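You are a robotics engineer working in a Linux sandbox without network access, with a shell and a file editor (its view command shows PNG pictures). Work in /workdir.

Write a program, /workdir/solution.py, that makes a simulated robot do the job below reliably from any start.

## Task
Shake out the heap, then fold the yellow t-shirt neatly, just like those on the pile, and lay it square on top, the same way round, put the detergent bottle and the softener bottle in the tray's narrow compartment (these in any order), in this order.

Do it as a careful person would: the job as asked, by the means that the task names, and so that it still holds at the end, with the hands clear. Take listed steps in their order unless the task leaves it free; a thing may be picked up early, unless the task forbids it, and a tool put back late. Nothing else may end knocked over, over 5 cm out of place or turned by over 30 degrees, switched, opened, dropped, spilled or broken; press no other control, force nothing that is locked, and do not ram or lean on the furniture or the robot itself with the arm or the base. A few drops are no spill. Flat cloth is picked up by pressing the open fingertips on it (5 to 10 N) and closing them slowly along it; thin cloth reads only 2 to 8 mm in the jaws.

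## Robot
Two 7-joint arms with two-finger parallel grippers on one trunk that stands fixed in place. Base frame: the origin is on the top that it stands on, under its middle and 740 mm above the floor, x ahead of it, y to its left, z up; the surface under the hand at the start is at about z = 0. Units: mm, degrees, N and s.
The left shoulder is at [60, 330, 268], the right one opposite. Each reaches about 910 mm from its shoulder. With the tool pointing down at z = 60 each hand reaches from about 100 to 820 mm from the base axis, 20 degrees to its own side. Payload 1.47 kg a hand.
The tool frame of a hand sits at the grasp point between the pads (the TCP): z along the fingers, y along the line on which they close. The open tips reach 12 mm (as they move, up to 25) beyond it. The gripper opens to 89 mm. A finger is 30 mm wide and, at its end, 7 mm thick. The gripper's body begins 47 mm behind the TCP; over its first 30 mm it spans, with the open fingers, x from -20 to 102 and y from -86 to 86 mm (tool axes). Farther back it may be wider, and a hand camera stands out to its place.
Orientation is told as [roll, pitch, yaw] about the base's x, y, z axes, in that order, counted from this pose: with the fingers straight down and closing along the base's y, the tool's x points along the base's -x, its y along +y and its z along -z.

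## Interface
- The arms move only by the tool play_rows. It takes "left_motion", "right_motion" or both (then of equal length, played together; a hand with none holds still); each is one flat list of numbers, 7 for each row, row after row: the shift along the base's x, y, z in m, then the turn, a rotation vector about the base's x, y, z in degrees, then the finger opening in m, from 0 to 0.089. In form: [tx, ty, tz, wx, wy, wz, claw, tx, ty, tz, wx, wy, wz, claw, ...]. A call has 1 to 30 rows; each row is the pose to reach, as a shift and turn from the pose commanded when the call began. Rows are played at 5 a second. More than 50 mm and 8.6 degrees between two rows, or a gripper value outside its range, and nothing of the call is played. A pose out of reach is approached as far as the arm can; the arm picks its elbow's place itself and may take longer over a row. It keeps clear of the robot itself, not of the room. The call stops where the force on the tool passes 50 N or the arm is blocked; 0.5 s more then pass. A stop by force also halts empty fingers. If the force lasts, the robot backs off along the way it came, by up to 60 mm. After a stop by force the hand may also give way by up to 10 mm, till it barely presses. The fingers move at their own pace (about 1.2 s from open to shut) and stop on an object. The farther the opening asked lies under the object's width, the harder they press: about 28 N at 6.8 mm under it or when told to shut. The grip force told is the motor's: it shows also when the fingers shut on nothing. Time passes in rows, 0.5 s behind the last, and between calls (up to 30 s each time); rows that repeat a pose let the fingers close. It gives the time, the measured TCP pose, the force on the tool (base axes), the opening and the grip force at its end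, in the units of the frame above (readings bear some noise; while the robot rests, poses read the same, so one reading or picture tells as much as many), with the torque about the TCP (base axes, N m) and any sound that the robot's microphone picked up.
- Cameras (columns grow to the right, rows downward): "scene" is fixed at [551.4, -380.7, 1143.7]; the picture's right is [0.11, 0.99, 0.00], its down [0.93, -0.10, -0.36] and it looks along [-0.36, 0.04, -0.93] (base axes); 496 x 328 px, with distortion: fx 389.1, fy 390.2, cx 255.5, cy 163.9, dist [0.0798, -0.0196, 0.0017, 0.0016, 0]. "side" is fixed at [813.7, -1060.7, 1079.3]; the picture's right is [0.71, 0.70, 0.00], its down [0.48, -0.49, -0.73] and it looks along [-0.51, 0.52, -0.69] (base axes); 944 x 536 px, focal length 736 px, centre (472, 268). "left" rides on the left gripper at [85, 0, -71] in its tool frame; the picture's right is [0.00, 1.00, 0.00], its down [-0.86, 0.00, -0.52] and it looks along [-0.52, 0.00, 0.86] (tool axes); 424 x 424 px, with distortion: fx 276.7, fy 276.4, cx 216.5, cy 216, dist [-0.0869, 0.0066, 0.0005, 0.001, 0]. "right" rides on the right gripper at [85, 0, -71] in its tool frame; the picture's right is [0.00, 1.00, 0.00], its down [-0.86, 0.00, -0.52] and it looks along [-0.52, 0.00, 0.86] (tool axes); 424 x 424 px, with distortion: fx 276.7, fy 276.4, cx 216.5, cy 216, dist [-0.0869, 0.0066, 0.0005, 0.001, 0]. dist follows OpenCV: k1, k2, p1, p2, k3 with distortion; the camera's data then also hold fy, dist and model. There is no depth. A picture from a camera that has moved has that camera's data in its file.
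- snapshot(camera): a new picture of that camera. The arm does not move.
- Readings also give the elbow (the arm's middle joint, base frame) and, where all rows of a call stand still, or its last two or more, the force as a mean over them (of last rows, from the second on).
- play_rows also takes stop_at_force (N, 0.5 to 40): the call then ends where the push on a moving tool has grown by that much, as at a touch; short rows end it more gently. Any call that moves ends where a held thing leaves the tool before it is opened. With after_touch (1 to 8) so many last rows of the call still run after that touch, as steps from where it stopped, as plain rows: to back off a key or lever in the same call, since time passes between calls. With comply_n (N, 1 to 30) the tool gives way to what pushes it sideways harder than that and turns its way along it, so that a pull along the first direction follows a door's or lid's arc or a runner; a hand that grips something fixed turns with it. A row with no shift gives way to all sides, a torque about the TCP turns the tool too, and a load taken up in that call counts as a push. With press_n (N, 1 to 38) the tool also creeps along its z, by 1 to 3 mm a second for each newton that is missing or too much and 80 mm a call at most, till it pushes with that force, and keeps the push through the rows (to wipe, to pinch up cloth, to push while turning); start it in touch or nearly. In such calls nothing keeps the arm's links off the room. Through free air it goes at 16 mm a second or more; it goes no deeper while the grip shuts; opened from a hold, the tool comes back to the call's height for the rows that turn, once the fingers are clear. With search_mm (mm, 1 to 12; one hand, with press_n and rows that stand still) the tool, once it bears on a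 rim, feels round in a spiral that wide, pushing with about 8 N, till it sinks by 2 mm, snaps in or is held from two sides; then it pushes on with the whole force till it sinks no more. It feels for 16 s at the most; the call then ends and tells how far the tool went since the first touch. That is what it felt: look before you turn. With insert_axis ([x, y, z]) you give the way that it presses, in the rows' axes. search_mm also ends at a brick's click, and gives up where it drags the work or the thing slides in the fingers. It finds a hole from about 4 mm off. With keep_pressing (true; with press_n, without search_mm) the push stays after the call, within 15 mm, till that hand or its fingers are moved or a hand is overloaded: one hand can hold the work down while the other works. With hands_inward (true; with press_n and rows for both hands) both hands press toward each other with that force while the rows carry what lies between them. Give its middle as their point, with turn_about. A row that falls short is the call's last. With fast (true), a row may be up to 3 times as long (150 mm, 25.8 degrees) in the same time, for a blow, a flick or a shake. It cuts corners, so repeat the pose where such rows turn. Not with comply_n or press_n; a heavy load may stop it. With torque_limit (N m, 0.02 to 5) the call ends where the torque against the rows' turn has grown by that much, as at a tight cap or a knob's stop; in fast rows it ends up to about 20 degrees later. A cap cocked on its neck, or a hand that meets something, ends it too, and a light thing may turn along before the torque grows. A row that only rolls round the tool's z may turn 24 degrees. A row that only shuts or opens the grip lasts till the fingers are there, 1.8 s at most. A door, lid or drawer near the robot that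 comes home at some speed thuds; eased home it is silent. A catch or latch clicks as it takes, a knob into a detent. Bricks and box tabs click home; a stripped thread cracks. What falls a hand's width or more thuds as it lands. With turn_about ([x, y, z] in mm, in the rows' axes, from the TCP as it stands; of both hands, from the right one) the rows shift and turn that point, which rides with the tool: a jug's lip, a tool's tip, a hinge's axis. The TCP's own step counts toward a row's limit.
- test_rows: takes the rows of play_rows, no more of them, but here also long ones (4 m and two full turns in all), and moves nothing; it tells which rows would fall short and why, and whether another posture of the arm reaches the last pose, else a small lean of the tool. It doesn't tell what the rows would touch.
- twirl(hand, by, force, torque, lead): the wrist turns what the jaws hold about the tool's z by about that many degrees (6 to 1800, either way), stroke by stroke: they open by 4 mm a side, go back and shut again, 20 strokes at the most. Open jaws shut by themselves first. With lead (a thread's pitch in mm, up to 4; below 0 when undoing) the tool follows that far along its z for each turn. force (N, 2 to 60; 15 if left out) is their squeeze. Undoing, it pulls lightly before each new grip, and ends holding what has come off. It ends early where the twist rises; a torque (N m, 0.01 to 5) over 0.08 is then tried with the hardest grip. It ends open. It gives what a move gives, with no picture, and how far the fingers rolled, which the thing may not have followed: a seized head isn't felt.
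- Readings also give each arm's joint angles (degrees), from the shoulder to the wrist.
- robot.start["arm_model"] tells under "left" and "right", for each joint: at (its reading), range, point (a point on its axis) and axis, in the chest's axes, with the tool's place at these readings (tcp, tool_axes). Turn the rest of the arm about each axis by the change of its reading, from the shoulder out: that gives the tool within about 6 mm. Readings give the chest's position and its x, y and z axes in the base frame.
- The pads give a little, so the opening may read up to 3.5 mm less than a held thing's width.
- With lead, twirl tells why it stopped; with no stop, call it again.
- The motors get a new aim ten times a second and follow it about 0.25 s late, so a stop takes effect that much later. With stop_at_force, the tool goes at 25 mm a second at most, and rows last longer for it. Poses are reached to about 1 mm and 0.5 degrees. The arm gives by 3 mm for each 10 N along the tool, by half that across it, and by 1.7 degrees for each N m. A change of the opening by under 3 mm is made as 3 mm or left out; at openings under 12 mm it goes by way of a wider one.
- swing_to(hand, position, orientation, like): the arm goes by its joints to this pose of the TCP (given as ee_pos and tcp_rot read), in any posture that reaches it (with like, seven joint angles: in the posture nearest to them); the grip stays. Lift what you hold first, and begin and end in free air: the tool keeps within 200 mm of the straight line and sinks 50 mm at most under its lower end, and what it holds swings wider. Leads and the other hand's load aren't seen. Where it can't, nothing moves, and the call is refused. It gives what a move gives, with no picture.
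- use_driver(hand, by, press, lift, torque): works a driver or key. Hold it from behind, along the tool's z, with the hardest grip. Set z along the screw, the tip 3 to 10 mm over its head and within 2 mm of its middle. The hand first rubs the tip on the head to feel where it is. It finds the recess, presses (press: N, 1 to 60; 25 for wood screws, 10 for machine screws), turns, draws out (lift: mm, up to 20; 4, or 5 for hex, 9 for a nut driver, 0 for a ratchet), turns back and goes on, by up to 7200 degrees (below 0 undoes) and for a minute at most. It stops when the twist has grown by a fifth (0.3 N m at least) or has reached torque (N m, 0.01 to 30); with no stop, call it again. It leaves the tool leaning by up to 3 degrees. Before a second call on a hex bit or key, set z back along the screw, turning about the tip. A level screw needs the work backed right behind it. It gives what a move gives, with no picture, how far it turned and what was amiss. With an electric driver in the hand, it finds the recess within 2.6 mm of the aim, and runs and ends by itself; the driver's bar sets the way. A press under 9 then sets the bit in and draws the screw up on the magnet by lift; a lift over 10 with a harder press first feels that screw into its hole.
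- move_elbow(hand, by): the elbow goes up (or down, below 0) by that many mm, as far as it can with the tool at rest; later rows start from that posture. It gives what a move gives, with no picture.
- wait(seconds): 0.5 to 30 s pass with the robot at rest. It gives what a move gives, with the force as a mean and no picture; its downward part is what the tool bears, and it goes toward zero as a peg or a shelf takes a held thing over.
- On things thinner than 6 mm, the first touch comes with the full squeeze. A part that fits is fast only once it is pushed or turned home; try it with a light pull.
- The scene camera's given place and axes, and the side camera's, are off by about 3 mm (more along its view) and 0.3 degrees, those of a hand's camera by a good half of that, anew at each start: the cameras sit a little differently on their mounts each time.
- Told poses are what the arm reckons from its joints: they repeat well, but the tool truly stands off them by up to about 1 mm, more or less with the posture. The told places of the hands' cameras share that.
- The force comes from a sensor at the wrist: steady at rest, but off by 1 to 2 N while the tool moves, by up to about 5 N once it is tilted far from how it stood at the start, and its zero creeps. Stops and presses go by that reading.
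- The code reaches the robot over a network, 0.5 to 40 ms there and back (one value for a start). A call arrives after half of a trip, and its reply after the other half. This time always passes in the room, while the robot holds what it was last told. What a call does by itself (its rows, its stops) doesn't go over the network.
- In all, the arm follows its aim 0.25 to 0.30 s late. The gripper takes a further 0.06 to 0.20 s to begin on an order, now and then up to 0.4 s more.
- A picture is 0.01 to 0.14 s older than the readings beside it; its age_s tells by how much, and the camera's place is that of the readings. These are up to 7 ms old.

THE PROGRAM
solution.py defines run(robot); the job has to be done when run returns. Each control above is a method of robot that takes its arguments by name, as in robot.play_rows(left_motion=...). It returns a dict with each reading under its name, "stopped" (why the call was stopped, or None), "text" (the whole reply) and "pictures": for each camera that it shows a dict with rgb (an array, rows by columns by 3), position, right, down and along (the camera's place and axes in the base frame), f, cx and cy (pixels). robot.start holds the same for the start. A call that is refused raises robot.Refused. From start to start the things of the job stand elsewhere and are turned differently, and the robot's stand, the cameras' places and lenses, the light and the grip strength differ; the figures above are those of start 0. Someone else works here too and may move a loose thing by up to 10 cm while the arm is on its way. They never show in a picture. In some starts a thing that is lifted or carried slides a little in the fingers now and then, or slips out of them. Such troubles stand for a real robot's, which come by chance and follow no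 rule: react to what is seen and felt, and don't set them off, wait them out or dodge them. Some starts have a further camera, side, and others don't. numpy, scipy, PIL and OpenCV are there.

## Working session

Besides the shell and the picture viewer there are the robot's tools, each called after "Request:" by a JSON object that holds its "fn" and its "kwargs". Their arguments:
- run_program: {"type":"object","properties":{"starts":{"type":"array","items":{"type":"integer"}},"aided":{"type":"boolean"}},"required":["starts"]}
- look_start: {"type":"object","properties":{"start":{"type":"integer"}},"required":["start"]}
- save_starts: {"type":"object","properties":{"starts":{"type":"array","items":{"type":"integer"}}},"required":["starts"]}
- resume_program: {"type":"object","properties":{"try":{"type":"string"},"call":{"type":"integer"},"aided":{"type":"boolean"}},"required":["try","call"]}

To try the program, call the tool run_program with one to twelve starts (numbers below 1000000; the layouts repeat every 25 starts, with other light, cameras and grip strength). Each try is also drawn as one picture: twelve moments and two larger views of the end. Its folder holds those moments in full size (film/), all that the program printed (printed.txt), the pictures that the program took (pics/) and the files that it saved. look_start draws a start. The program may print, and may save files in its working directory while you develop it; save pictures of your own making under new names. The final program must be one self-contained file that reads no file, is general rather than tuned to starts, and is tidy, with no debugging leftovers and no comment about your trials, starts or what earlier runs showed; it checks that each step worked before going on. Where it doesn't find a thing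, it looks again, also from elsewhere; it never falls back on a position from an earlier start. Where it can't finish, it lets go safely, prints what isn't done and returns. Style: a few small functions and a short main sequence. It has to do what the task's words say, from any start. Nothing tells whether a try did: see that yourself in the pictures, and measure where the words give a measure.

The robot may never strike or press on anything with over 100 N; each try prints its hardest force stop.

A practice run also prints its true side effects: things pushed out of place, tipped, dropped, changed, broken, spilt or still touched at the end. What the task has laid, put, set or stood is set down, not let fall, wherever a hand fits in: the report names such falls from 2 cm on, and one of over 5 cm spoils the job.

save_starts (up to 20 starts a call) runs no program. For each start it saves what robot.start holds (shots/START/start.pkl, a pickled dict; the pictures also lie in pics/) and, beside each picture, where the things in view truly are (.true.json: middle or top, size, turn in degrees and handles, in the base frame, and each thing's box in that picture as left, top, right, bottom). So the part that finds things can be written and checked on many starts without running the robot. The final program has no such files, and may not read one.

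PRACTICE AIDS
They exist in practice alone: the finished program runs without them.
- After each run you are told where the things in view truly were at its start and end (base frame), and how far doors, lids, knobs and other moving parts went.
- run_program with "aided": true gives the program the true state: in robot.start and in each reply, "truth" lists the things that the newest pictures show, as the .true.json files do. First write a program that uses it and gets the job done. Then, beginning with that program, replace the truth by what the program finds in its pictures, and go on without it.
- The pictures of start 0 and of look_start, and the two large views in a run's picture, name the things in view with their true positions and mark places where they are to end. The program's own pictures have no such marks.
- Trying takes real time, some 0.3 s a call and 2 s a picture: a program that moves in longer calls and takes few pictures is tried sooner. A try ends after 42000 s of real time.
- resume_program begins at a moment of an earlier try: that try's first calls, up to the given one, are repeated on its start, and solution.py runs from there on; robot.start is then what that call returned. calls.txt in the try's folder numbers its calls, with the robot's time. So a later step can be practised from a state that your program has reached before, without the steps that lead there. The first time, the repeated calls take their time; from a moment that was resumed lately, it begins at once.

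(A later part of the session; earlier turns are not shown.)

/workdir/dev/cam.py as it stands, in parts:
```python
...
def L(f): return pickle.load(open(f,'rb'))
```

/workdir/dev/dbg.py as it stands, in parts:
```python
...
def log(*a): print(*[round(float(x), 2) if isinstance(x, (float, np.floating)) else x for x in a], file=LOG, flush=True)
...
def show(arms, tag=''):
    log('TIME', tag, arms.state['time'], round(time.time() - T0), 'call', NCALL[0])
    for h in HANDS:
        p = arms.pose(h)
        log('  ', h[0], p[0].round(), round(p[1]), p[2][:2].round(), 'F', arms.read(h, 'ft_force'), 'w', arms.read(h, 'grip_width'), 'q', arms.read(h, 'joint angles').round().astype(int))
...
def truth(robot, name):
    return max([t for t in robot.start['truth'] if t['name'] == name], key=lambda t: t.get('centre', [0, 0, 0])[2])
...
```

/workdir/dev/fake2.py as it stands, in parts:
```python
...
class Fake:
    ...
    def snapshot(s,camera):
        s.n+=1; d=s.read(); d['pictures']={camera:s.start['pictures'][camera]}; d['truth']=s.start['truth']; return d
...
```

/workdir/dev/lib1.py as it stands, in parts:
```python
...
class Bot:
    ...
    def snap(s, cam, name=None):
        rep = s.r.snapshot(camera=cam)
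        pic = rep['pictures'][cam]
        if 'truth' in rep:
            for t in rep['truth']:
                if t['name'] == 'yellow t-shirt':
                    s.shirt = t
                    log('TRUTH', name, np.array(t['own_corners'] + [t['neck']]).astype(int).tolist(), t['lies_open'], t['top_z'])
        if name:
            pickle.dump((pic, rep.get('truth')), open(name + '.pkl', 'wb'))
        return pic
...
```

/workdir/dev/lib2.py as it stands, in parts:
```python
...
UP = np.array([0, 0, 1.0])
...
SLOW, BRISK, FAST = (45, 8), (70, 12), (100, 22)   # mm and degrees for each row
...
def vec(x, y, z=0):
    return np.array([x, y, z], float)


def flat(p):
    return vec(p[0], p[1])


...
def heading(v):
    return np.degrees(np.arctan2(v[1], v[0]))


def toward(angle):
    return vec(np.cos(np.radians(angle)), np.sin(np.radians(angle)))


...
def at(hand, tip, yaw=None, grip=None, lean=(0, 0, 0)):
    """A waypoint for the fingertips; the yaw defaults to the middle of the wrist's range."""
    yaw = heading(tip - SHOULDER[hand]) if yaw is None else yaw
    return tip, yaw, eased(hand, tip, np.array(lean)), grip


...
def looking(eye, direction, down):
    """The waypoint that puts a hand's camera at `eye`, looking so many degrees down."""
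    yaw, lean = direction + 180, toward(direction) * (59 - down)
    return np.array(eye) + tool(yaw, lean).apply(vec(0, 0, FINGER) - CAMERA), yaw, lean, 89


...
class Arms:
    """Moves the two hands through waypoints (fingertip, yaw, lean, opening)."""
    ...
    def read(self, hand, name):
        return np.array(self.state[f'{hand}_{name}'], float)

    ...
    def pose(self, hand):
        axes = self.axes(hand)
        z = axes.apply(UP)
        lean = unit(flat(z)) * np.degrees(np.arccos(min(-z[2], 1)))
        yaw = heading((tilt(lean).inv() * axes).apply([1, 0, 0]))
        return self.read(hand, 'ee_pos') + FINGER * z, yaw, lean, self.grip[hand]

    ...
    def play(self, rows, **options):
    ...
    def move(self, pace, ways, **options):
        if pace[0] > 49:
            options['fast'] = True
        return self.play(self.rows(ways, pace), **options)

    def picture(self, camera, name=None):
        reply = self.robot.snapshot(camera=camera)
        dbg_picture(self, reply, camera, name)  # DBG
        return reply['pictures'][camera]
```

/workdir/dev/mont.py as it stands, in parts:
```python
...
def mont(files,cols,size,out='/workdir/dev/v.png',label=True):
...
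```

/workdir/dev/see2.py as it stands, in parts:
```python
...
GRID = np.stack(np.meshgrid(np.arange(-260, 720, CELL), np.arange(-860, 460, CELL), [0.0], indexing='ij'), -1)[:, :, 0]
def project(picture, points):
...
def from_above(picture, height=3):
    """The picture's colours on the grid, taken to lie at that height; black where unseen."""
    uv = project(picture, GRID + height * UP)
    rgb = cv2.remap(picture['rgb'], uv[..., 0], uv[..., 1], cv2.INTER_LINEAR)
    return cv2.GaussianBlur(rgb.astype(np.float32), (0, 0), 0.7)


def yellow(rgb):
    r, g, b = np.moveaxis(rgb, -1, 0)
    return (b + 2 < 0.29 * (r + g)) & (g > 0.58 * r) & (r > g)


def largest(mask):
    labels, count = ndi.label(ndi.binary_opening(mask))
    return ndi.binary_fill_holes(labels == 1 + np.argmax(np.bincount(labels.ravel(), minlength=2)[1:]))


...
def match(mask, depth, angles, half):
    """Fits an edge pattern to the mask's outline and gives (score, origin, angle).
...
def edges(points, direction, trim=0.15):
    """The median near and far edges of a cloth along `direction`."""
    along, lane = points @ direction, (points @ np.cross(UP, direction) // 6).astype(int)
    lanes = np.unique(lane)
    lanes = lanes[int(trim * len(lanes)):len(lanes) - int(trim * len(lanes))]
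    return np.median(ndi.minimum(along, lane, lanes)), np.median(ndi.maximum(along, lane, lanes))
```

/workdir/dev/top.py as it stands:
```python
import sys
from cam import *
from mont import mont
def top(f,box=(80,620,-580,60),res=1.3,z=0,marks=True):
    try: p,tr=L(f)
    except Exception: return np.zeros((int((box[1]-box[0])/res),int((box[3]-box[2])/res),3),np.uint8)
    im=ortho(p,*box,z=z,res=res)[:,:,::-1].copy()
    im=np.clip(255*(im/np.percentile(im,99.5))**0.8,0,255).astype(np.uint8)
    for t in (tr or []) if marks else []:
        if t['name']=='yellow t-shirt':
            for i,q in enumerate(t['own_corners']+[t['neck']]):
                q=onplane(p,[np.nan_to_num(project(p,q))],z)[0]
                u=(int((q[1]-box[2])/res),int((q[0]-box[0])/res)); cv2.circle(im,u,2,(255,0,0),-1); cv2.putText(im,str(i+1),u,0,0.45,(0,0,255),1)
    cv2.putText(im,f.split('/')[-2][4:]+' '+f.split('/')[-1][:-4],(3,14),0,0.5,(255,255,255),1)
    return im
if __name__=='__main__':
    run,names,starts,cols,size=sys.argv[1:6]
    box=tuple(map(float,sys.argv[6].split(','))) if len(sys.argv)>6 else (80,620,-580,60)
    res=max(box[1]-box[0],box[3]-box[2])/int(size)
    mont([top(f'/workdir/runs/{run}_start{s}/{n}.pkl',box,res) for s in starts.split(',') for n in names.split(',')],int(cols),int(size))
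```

View /workdir/dev/v1.png

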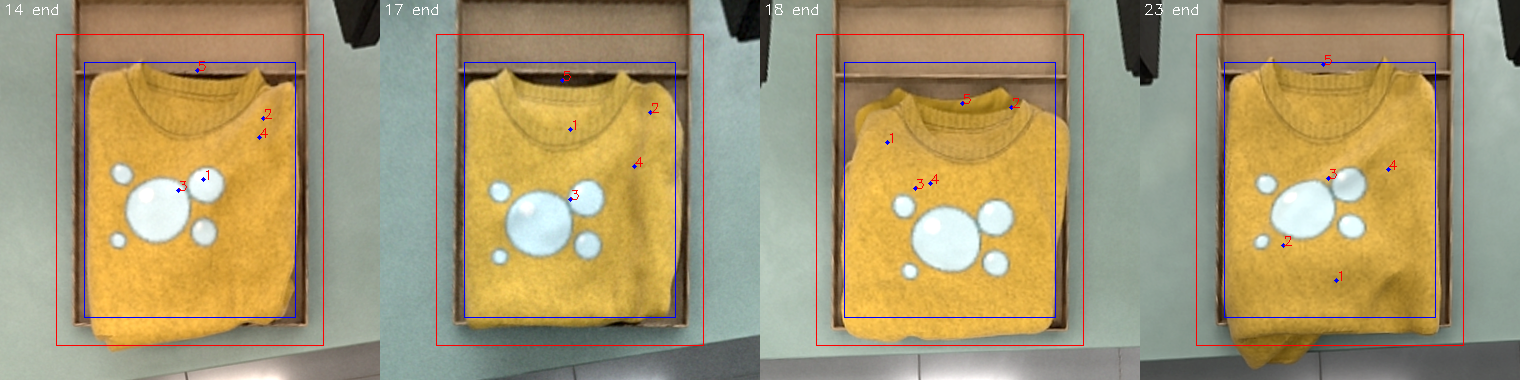

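View /workdir/dev/v.png

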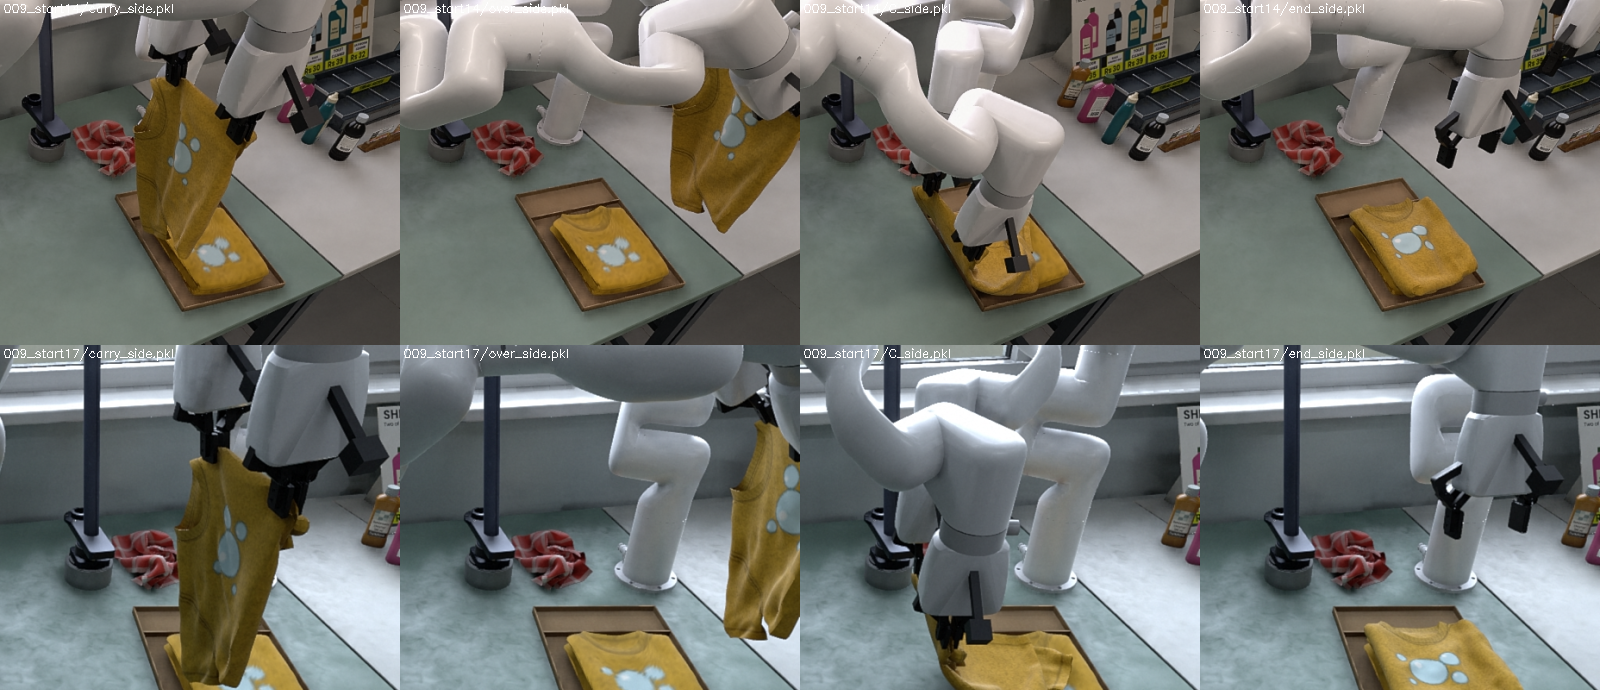

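```bash
cd /workdir/dev; grep -A3 STOP ../runs/008_start2/log.txt | cut -c1-160; cat > aview.py <<'E'
import sys
from cam import *
from mont import mont
g={}; exec(open('lib2.py').read()+open('see2.py').read(),g); globals().update({k:v for k,v in g.items() if k not in('project',)})
ims=[]
for run,ss in (('008',range(12)),('009',range(12,24))):
  for s in ss:
    p,tr=L(f'/workdir/runs/{run}_start{s}/A.pkl')
    m=largest(yellow(from_above(p))&(GRID[...,1]<-12)); sc,o,a=match(m,hem_end,range(150,211,2),215); u,e=toward(a),toward(a-90)
    P=GRID[m]; lo,hi=edges(P[(P-o)@u<100],e); o=o+e*((lo+hi)/2-o@e); U=(P-o)@u; V=(P-o)@e
    w=(hi-lo)/2
    print(s,round(sc,2),o[:2].round(),a,'w',round(hi-lo),'fold',[round(U[abs(V-v)<4].max()) for v in(-140,0,140)],'sleeve start',[round(U[(V*k>w+8)].min()) for k in(-1,1)],'tips',[(round(U[np.argmax(V*k)]),round((V*k).max())) for k in(-1,1)])
    if s in (0,3,5,8,12,15,18,21):
        res=0.8; A,B=np.meshgrid(np.arange(330,120,-res),np.arange(-270,270,res),indexing='ij')
        uv=np.nan_to_num(project(p,o+A[...,None]*u+B[...,None]*e+3*UP),nan=-99).astype(np.float32)
        im=cv2.remap(p['rgb'],uv[...,0],uv[...,1],cv2.INTER_CUBIC)[:,:,::-1].copy()
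        for d in(180,200,220): cv2.line(im,(0,int((330-d)/res)),(999,int((330-d)/res)),(255,0,0),1)
        ims.append(im)
mont(ims,2,675)
E
python3 aview.py
```

```text
STOP 36 stopped in row 7 (right hand): the held thing left the tool; the commanded pose is now the measured one
TIME stop 61.5 1870 call 36
   l [ 596. -180.  389.] -154 [ 22. -20.] F [ 0.3 -0.2 -1. ] w 2.5 q [  42   33    2   54   -2   64 -110]
   r [ 281. -382.  387.] 39 [-16.   3.] F [0.  0.1 0. ] w 0.0 q [-20 -30   4 112   1 114 -54]
--
STOP 57 stopped in row 2 (left hand): the arm was blocked (hand on the other arm); the commanded pose is now the measured one
TIME stop 93.8 3251 call 57
   l [216. -70.  18.] -85 [-11. -12.] F [1.  0.6 0.6] w 2.0 q [ 70  10  -5 141  37  27 -54]
   r [ 221. -200.    9.] -89 [-13.   5.] F [0.7 0.2 3.5] w 3.2 q [ 10 -20  24 172  31  39  94]
0 0.92 [ 496. -270.] 180 w 316 fold [304, 298, 298] sleeve start [232, 234] tips [(278, 244), (294, 240)]
1 0.94 [ 474. -270.] 180 w 316 fold [302, 296, 294] sleeve start [232, 224] tips [(262, 242), (266, 238)]
2 0.91 [ 476. -275.] 178 w 316 fold [303, 298, 297] sleeve start [224, 224] tips [(256, 246), (270, 234)]
3 0.94 [ 484. -263.] 182 w 314 fold [303, 298, 291] sleeve start [238, 216] tips [(272, 238), (264, 242)]
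4 0.92 [ 488. -276.] 180 w 316 fold [298, 296, 300] sleeve start [222, 226] tips [(274, 238), (288, 244)]
5 0.94 [ 488. -271.] 180 w 315 fold [310, 298, 294] sleeve start [234, 222] tips [(272, 241), (276, 241)]
6 0.96 [ 484. -266.] 180 w 312 fold [308, 296, 292] sleeve start [238, 222] tips [(276, 238), (280, 236)]
7 0.93 [ 486. -280.] 180 w 316 fold [308, 302, 298] sleeve start [242, 230] tips [(276, 238), (280, 244)]
8 0.92 [ 480. -277.] 180 w 318 fold [300, 290, 288] sleeve start [218, 216] tips [(264, 243), (274, 245)]
9 0.93 [ 480. -279.] 180 w 307 fold [304, 300, 296] sleeve start [234, 214] tips [(272, 241), (276, 245)]
10 0.93 [ 480. -273.] 180 w 314 fold [302, 294, 292] sleeve start [224, 214] tips [(264, 241), (264, 241)]
11 0.92 [ 478. -265.] 180 w 315 fold [304, 294, 292] sleeve start [222, 216] tips [(264, 247), (282, 239)]
12 0.91 [ 478. -261.] 180 w 318 fold [300, 296, 296] sleeve start [224, 222] tips [(266, 247), (274, 237)]
13 0.95 [ 484. -257.] 180 w 314 fold [302, 300, 294] sleeve start [236, 226] tips [(278, 241), (268, 233)]
14 0.92 [ 482. -274.] 178 w 317 fold [303, 296, 295] sleeve start [222, 222] tips [(262, 243), (278, 237)]
15 0.94 [ 484. -271.] 184 w 314 fold [307, 301, 297] sleeve start [238, 233] tips [(279, 236), (272, 239)]
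16 0.9 [ 488. -270.] 180 w 320 fold [298, 300, 296] sleeve start [238, 224] tips [(278, 240), (272, 242)]
17 0.96 [ 482. -261.] 180 w 310 fold [300, 298, 296] sleeve start [188, 228] tips [(268, 251), (270, 229)]
18 0.94 [ 492. -266.] 180 w 316 fold [306, 302, 298] sleeve start [234, 236] tips [(276, 248), (286, 234)]
19 0.92 [ 486. -267.] 180 w 315 fold [302, 296, 294] sleeve start [224, 226] tips [(268, 249), (278, 235)]
20 0.93 [ 486. -274.] 180 w 316 fold [306, 300, 296] sleeve start [234, 228] tips [(274, 244), (266, 240)]
21 0.91 [ 480. -270.] 180 w 316 fold [308, 300, 296] sleeve start [232, 220] tips [(266, 242), (270, 234)]
22 0.92 [ 490. -273.] 180 w 315 fold [310, 298, 296] sleeve start [234, 226] tips [(270, 243), (282, 241)]
23 0.94 [ 486. -269.] 182 w 312 fold [301, 300, 293] sleeve start [234, 228] tips [(277, 242), (266, 246)]
```

View /workdir/dev/v.png

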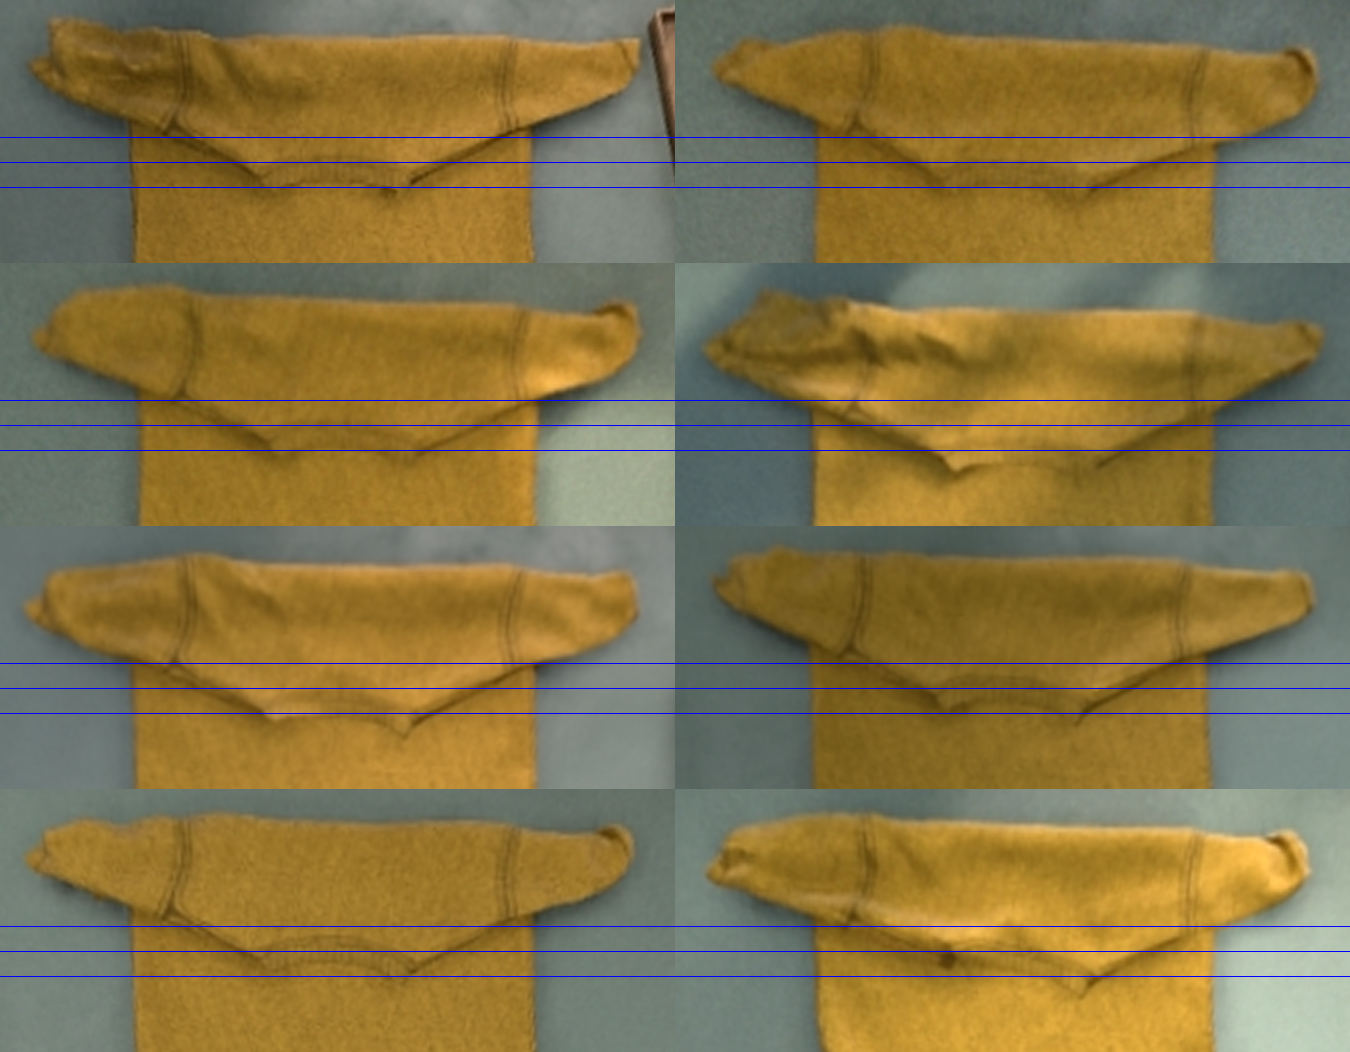

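```bash
cd /workdir; for s in 12 13 14 15 16 17 18 19 20 21 22 23; do echo $s $(grep -h "TRUTH A \|TRUTH B " runs/009_start$s/log.txt | sed 's/TRUTH//; s/top_z//; s/lies_open//' | cut -c1-125); done; grep -A2 "TIME hem up\|TIME laid B" runs/009_start17/log.txt | cut -c1-130; cat runs/009_start17/calls.txt | cut -c1-90 | head -60; python3 dev/top.py 2>/dev/null; cd dev; python3 top.py 009 B 13,16,19,22 4 400 100,680,-600,60
```

```text
12 A [[473, -416, 2], [468, -112, 13], [219, -37, 7], [208, -498, 15], [301, -265, 6]] {'': 26.0, '': 0.68} B [[641, -363, -11], [644, -109, 21], [376, -106, 3], [388, -407, 1], [270, -237, 2]] {'': 41.0, '': 0.77}
13 A [[480, -412, 2], [480, -111, 12], [223, -35, 8], [207, -489, 12], [300, -261, 6]] {'': 25.0, '': 0.69} B [[631, -457, 52], [572, -334, 11], [447, -106, 7], [372, -398, 1], [308, -220, 2]] {'': 60.0, '': 0.72}
14 A [[471, -427, 3], [482, -121, 11], [220, -36, 1], [205, -491, 14], [305, -261, 6]] {'': 26.0, '': 0.69} B [[636, -406, 1], [644, -112, 12], [382, -107, 1], [372, -416, 1], [266, -248, 13]] {'': 39.0, '': 0.81}
15 A [[490, -423, 2], [467, -124, 12], [206, -61, 1], [209, -517, 14], [295, -287, 6]] {'': 29.0, '': 0.7} B [[557, -338, -128], [635, -137, -2], [389, -113, 1], [370, -401, 1], [266, -248, 2]] {'': 39.0, '': 0.72}
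16 A [[480, -427, 2], [484, -114, 10], [223, -38, 1], [210, -491, 10], [304, -265, 6]] {'': 24.0, '': 0.68} B [[633, -450, 21], [655, -241, -105], [469, -87, 1], [364, -391, 6], [326, -187, 2]] {'': 57.0, '': 0.76}
17 A [[474, -419, 2], [476, -111, 12], [223, -39, 6], [209, -498, 16], [301, -267, 6]] {'': 23.0, '': 0.68} B [[544, -395, -160], [543, -91, -140], [391, -108, 1], [360, -419, 1], [273, -261, 2]] {'': 45.0, '': 0.57}
18 A [[480, -427, 3], [485, -115, 13], [217, -43, 8], [208, -500, 13], [297, -268, 6]] {'': 25.0, '': 0.7} B [[605, -333, -143], [654, -130, 20], [395, -97, 4], [401, -395, 1], [273, -243, 2]] {'': 36.0, '': 0.76}
19 A [[484, -421, 2], [481, -118, 12], [231, -42, 4], [211, -500, 13], [303, -270, 6]] {'': 29.0, '': 0.68} B [[607, -422, 11], [644, -224, -77], [450, -92, 1], [366, -359, 1], [315, -177, 2]] {'': 57.0, '': 0.72}
20 A [[479, -424, 2], [479, -117, 12], [219, -43, 2], [204, -501, 18], [298, -271, 6]] {'': 24.0, '': 0.7} B [[634, -402, 3], [631, -135, 9], [365, -117, 1], [358, -419, 1], [250, -258, 2]] {'': 40.0, '': 0.81}
21 A [[465, -427, 2], [471, -116, 11], [216, -42, 5], [208, -497, 13], [296, -266, 6]] {'': 25.0, '': 0.69} B [[552, -337, -117], [625, -135, -8], [379, -111, 1], [361, -421, 1], [262, -243, 2]] {'': 38.0, '': 0.69}
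22 A [[481, -426, 2], [485, -123, 12], [224, -37, 1], [210, -501, 14], [305, -266, 6]] {'': 23.0, '': 0.69} B [[619, -422, 12], [597, -303, -154], [478, -105, 1], [375, -373, 1], [322, -178, 2]] {'': 59.0, '': 0.66}
23 A [[487, -418, 2], [478, -122, 13], [219, -44, 1], [207, -507, 14], [297, -276, 6]] {'': 24.0, '': 0.68} B [[634, -384, 2], [644, -93, -3], [384, -113, 1], [362, -418, 1], [263, -252, 8]] {'': 39.0, '': 0.83}
TIME hem up 63.3 1441 call 26
   l [ 254. -147.  506.] 90 [  5. -11.] F [-0.1 -0.1 -0.4] w 2.9 q [ 63  10   6  56  -2 102 158]
   r [ 254. -371.  506.] -91 [-11.   2.] F [-0.1  0.4 -0.3] w 2.9 q [-39 -28  14  87   5 131  66]
TIME laid B 66.5 1507 call 27
   l [ 621. -149.   21.] 89 [ 6. -5.] F [-0.3 -0.4  0.7] w 2.9 q [ 40  62   0  53   1  57 129]
   r [ 620. -371.   21.] -90 [-0. -0.] F [0.2 0.1 0.2] w 2.9 q [-30  35  29 105 -23  45 101]
1 2.0 s play_rows
2 2.0 s snapshot
3 3.6 s play_rows
4 4.5 s play_rows
5 11.7 s play_rows
6 16.9 s play_rows
7 19.7 s play_rows
8 23.5 s play_rows
9 25.7 s play_rows
10 25.7 s snapshot
11 27.5 s play_rows
12 28.4 s play_rows
13 35.2 s play_rows
14 37.8 s play_rows
15 39.3 s play_rows
16 40.1 s play_rows
17 43.0 s play_rows
18 44.4 s play_rows
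19 45.5 s play_rows
20 47.9 s play_rows
21 47.9 s snapshot
22 50.5 s play_rows
23 52.3 s play_rows
24 59.4 s play_rows
25 62.0 s play_rows
26 63.3 s play_rows
27 66.5 s play_rows
28 67.9 s play_rows
29 69.8 s play_rows
30 72.5 s play_rows
31 72.6 s snapshot
32 75.0 s play_rows
33 76.8 s play_rows
34 83.7 s play_rows
35 85.7 s play_rows
36 86.7 s play_rows
37 86.7 s snapshot
38 89.5 s play_rows
39 90.8 s play_rows
40 91.9 s play_rows
41 94.2 s play_rows
42 94.3 s snapshot
43 97.1 s play_rows
44 98.9 s play_rows
45 107.1 s play_rows
46 109.6 s play_rows
47 109.7 s snapshot
48 111.8 s play_rows
49 113.0 s play_rows
50 113.0 s snapshot
51 116.9 s play_rows
52 116.9 s snapshot
53 119.7 s play_rows
54 121.1 s play_rows
55 123.6 s play_rows
56 126.5 s play_rows
57 126.5 s snapshot
58 126.5 s snapshot
```

View /workdir/runs/009_start17/film.png

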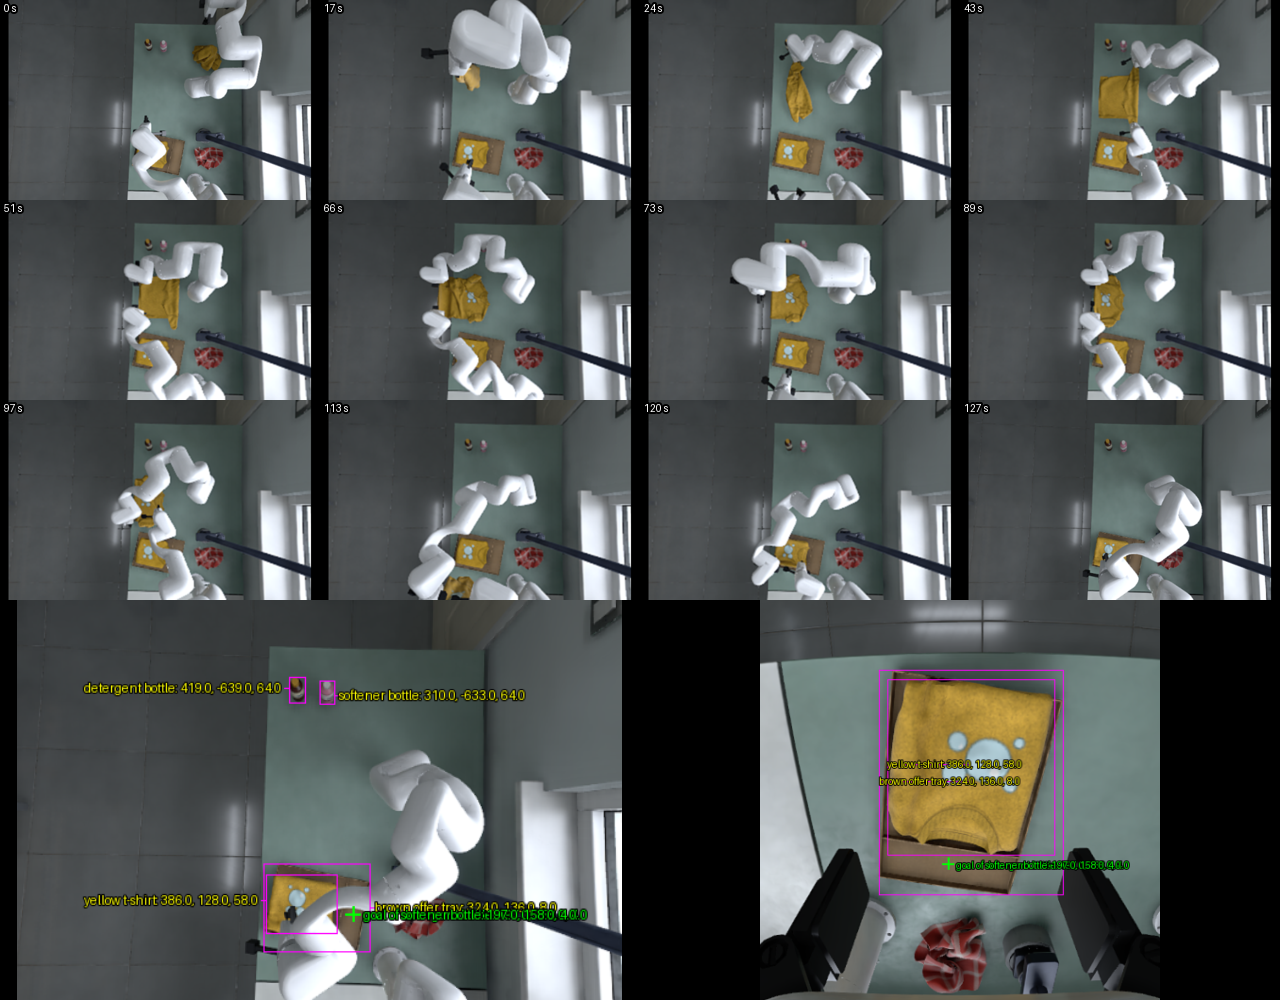

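```bash
cd /workdir/dev; cat > e7.py <<'E'

TRAY_VIEW = looking(vec(470, 155, 480), 180, 75)
def latest(arms, name, camera, tag):
    rep = arms.robot.snapshot(camera=camera); pickle.dump((rep['pictures'][camera], rep.get('truth')), open(tag + '.pkl', 'wb'))
    T = [t for t in rep['truth'] if t['name'] == name]
    log('seen', tag, T and {k: T[0].get(k) for k in ('centre', 'top', 'tilt', 'yaw')})
    return T[0] if T else None
def run(robot):
    arms = Arms(robot)
    try:
        arms.move(FAST, {'left': [TRAY_VIEW], 'right': [at('right', vec(330, -620, 400), -20, 89), looking(vec(480, -560, 480), 180, 72)]})
        arms.picture('left', 'pile'); arms.picture('right', 'bottles'); arms.picture('scene', 'scene'); show(arms, 'view')
        box = truth(robot, "tray's narrow compartment"); g = toward(box['yaw'] % 180 - 90); n = np.cross(UP, g)
        arms.move(FAST, {'left': [at('left', vec(370, 480, 330), 20, 89)]})
        for i, (name, s) in enumerate([('softener bottle', 42), ('detergent bottle', -58)]):
            p = flat(latest(arms, name, 'right', f'far{i}')['centre']); yaw = [180, 0][i]
            for j in range(3):
                arms.move(FAST, {'right': [at('right', p + 165 * UP, yaw, 89)]})
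                q = flat(latest(arms, name, 'right', f'near{i}{j}')['centre'])
                if norm(q - p) < 4: break
                p = q
            arms.move(SLOW, {'right': [at('right', p + 110 * UP, yaw, 89), at('right', p + 68 * UP, yaw, 89)]}); latest(arms, name, 'right', f'low{i}')
            arms.play({'right': [(*arms.pose('right')[:3], w) for w in (56, 40, 40)]}); show(arms, 'grip'); latest(arms, name, 'right', f'grip{i}')
            z = 68 + 35; slot = flat(box['top']) + n * s - 3 * g; gate = slot - n * (150 + s)
            arms.move(SLOW, {'right': [at('right', p + z * UP, yaw, 40)]}); show(arms, 'lifted'); latest(arms, name, 'right', f'lift{i}')
            stop = arms.move(SLOW, {'right': [at('right', q + z * UP, y, 40) for q, y in [(p + vec(0, 90), yaw), (vec(340, -330), heading(g)), (gate, heading(g)), (slot, heading(g))]]})
            show(arms, 'carried'); latest(arms, name, 'right', f'carried{i}')
            if stop: break
            arms.move((10, 8), {'right': [at('right', slot + 60 * UP, heading(g), 40)]}, stop_at_force=3); show(arms, 'down')
            arms.play({'right': [(*arms.pose('right')[:3], w) for w in (60, 80)]})
            arms.move(SLOW, {'right': [at('right', slot + 190 * UP, heading(g), 80)]}); latest(arms, name, 'right', f'put{i}')
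            arms.move(FAST, {'right': [at('right', vec(400, -100, 330), 0, 89), looking(vec(480, -560, 480), 180, 72)]})
        arms.move(FAST, {'left': [TRAY_VIEW]}); arms.picture('left', 'end'); show(arms, 'end')
    except Exception:
        import traceback; log(traceback.format_exc())
E
cat lib2.py dbg.py see2.py e7.py > ../solution.py; sed -i 's/old=g\[.Arms.\].picture; oldin=g\[.shirt_in.\]/old=g["Arms"].picture; oldin=g.get("shirt_in")/' fake2.py; python3 fake2.py 0 15 18 19 12 16
```

```text
start 0
  time 39 calls 40
start 15
  time 40 calls 40
start 18
  time 39 calls 40
start 19
  time 40 calls 40
start 12
  time 39 calls 40
start 16
  time 39 calls 40
```

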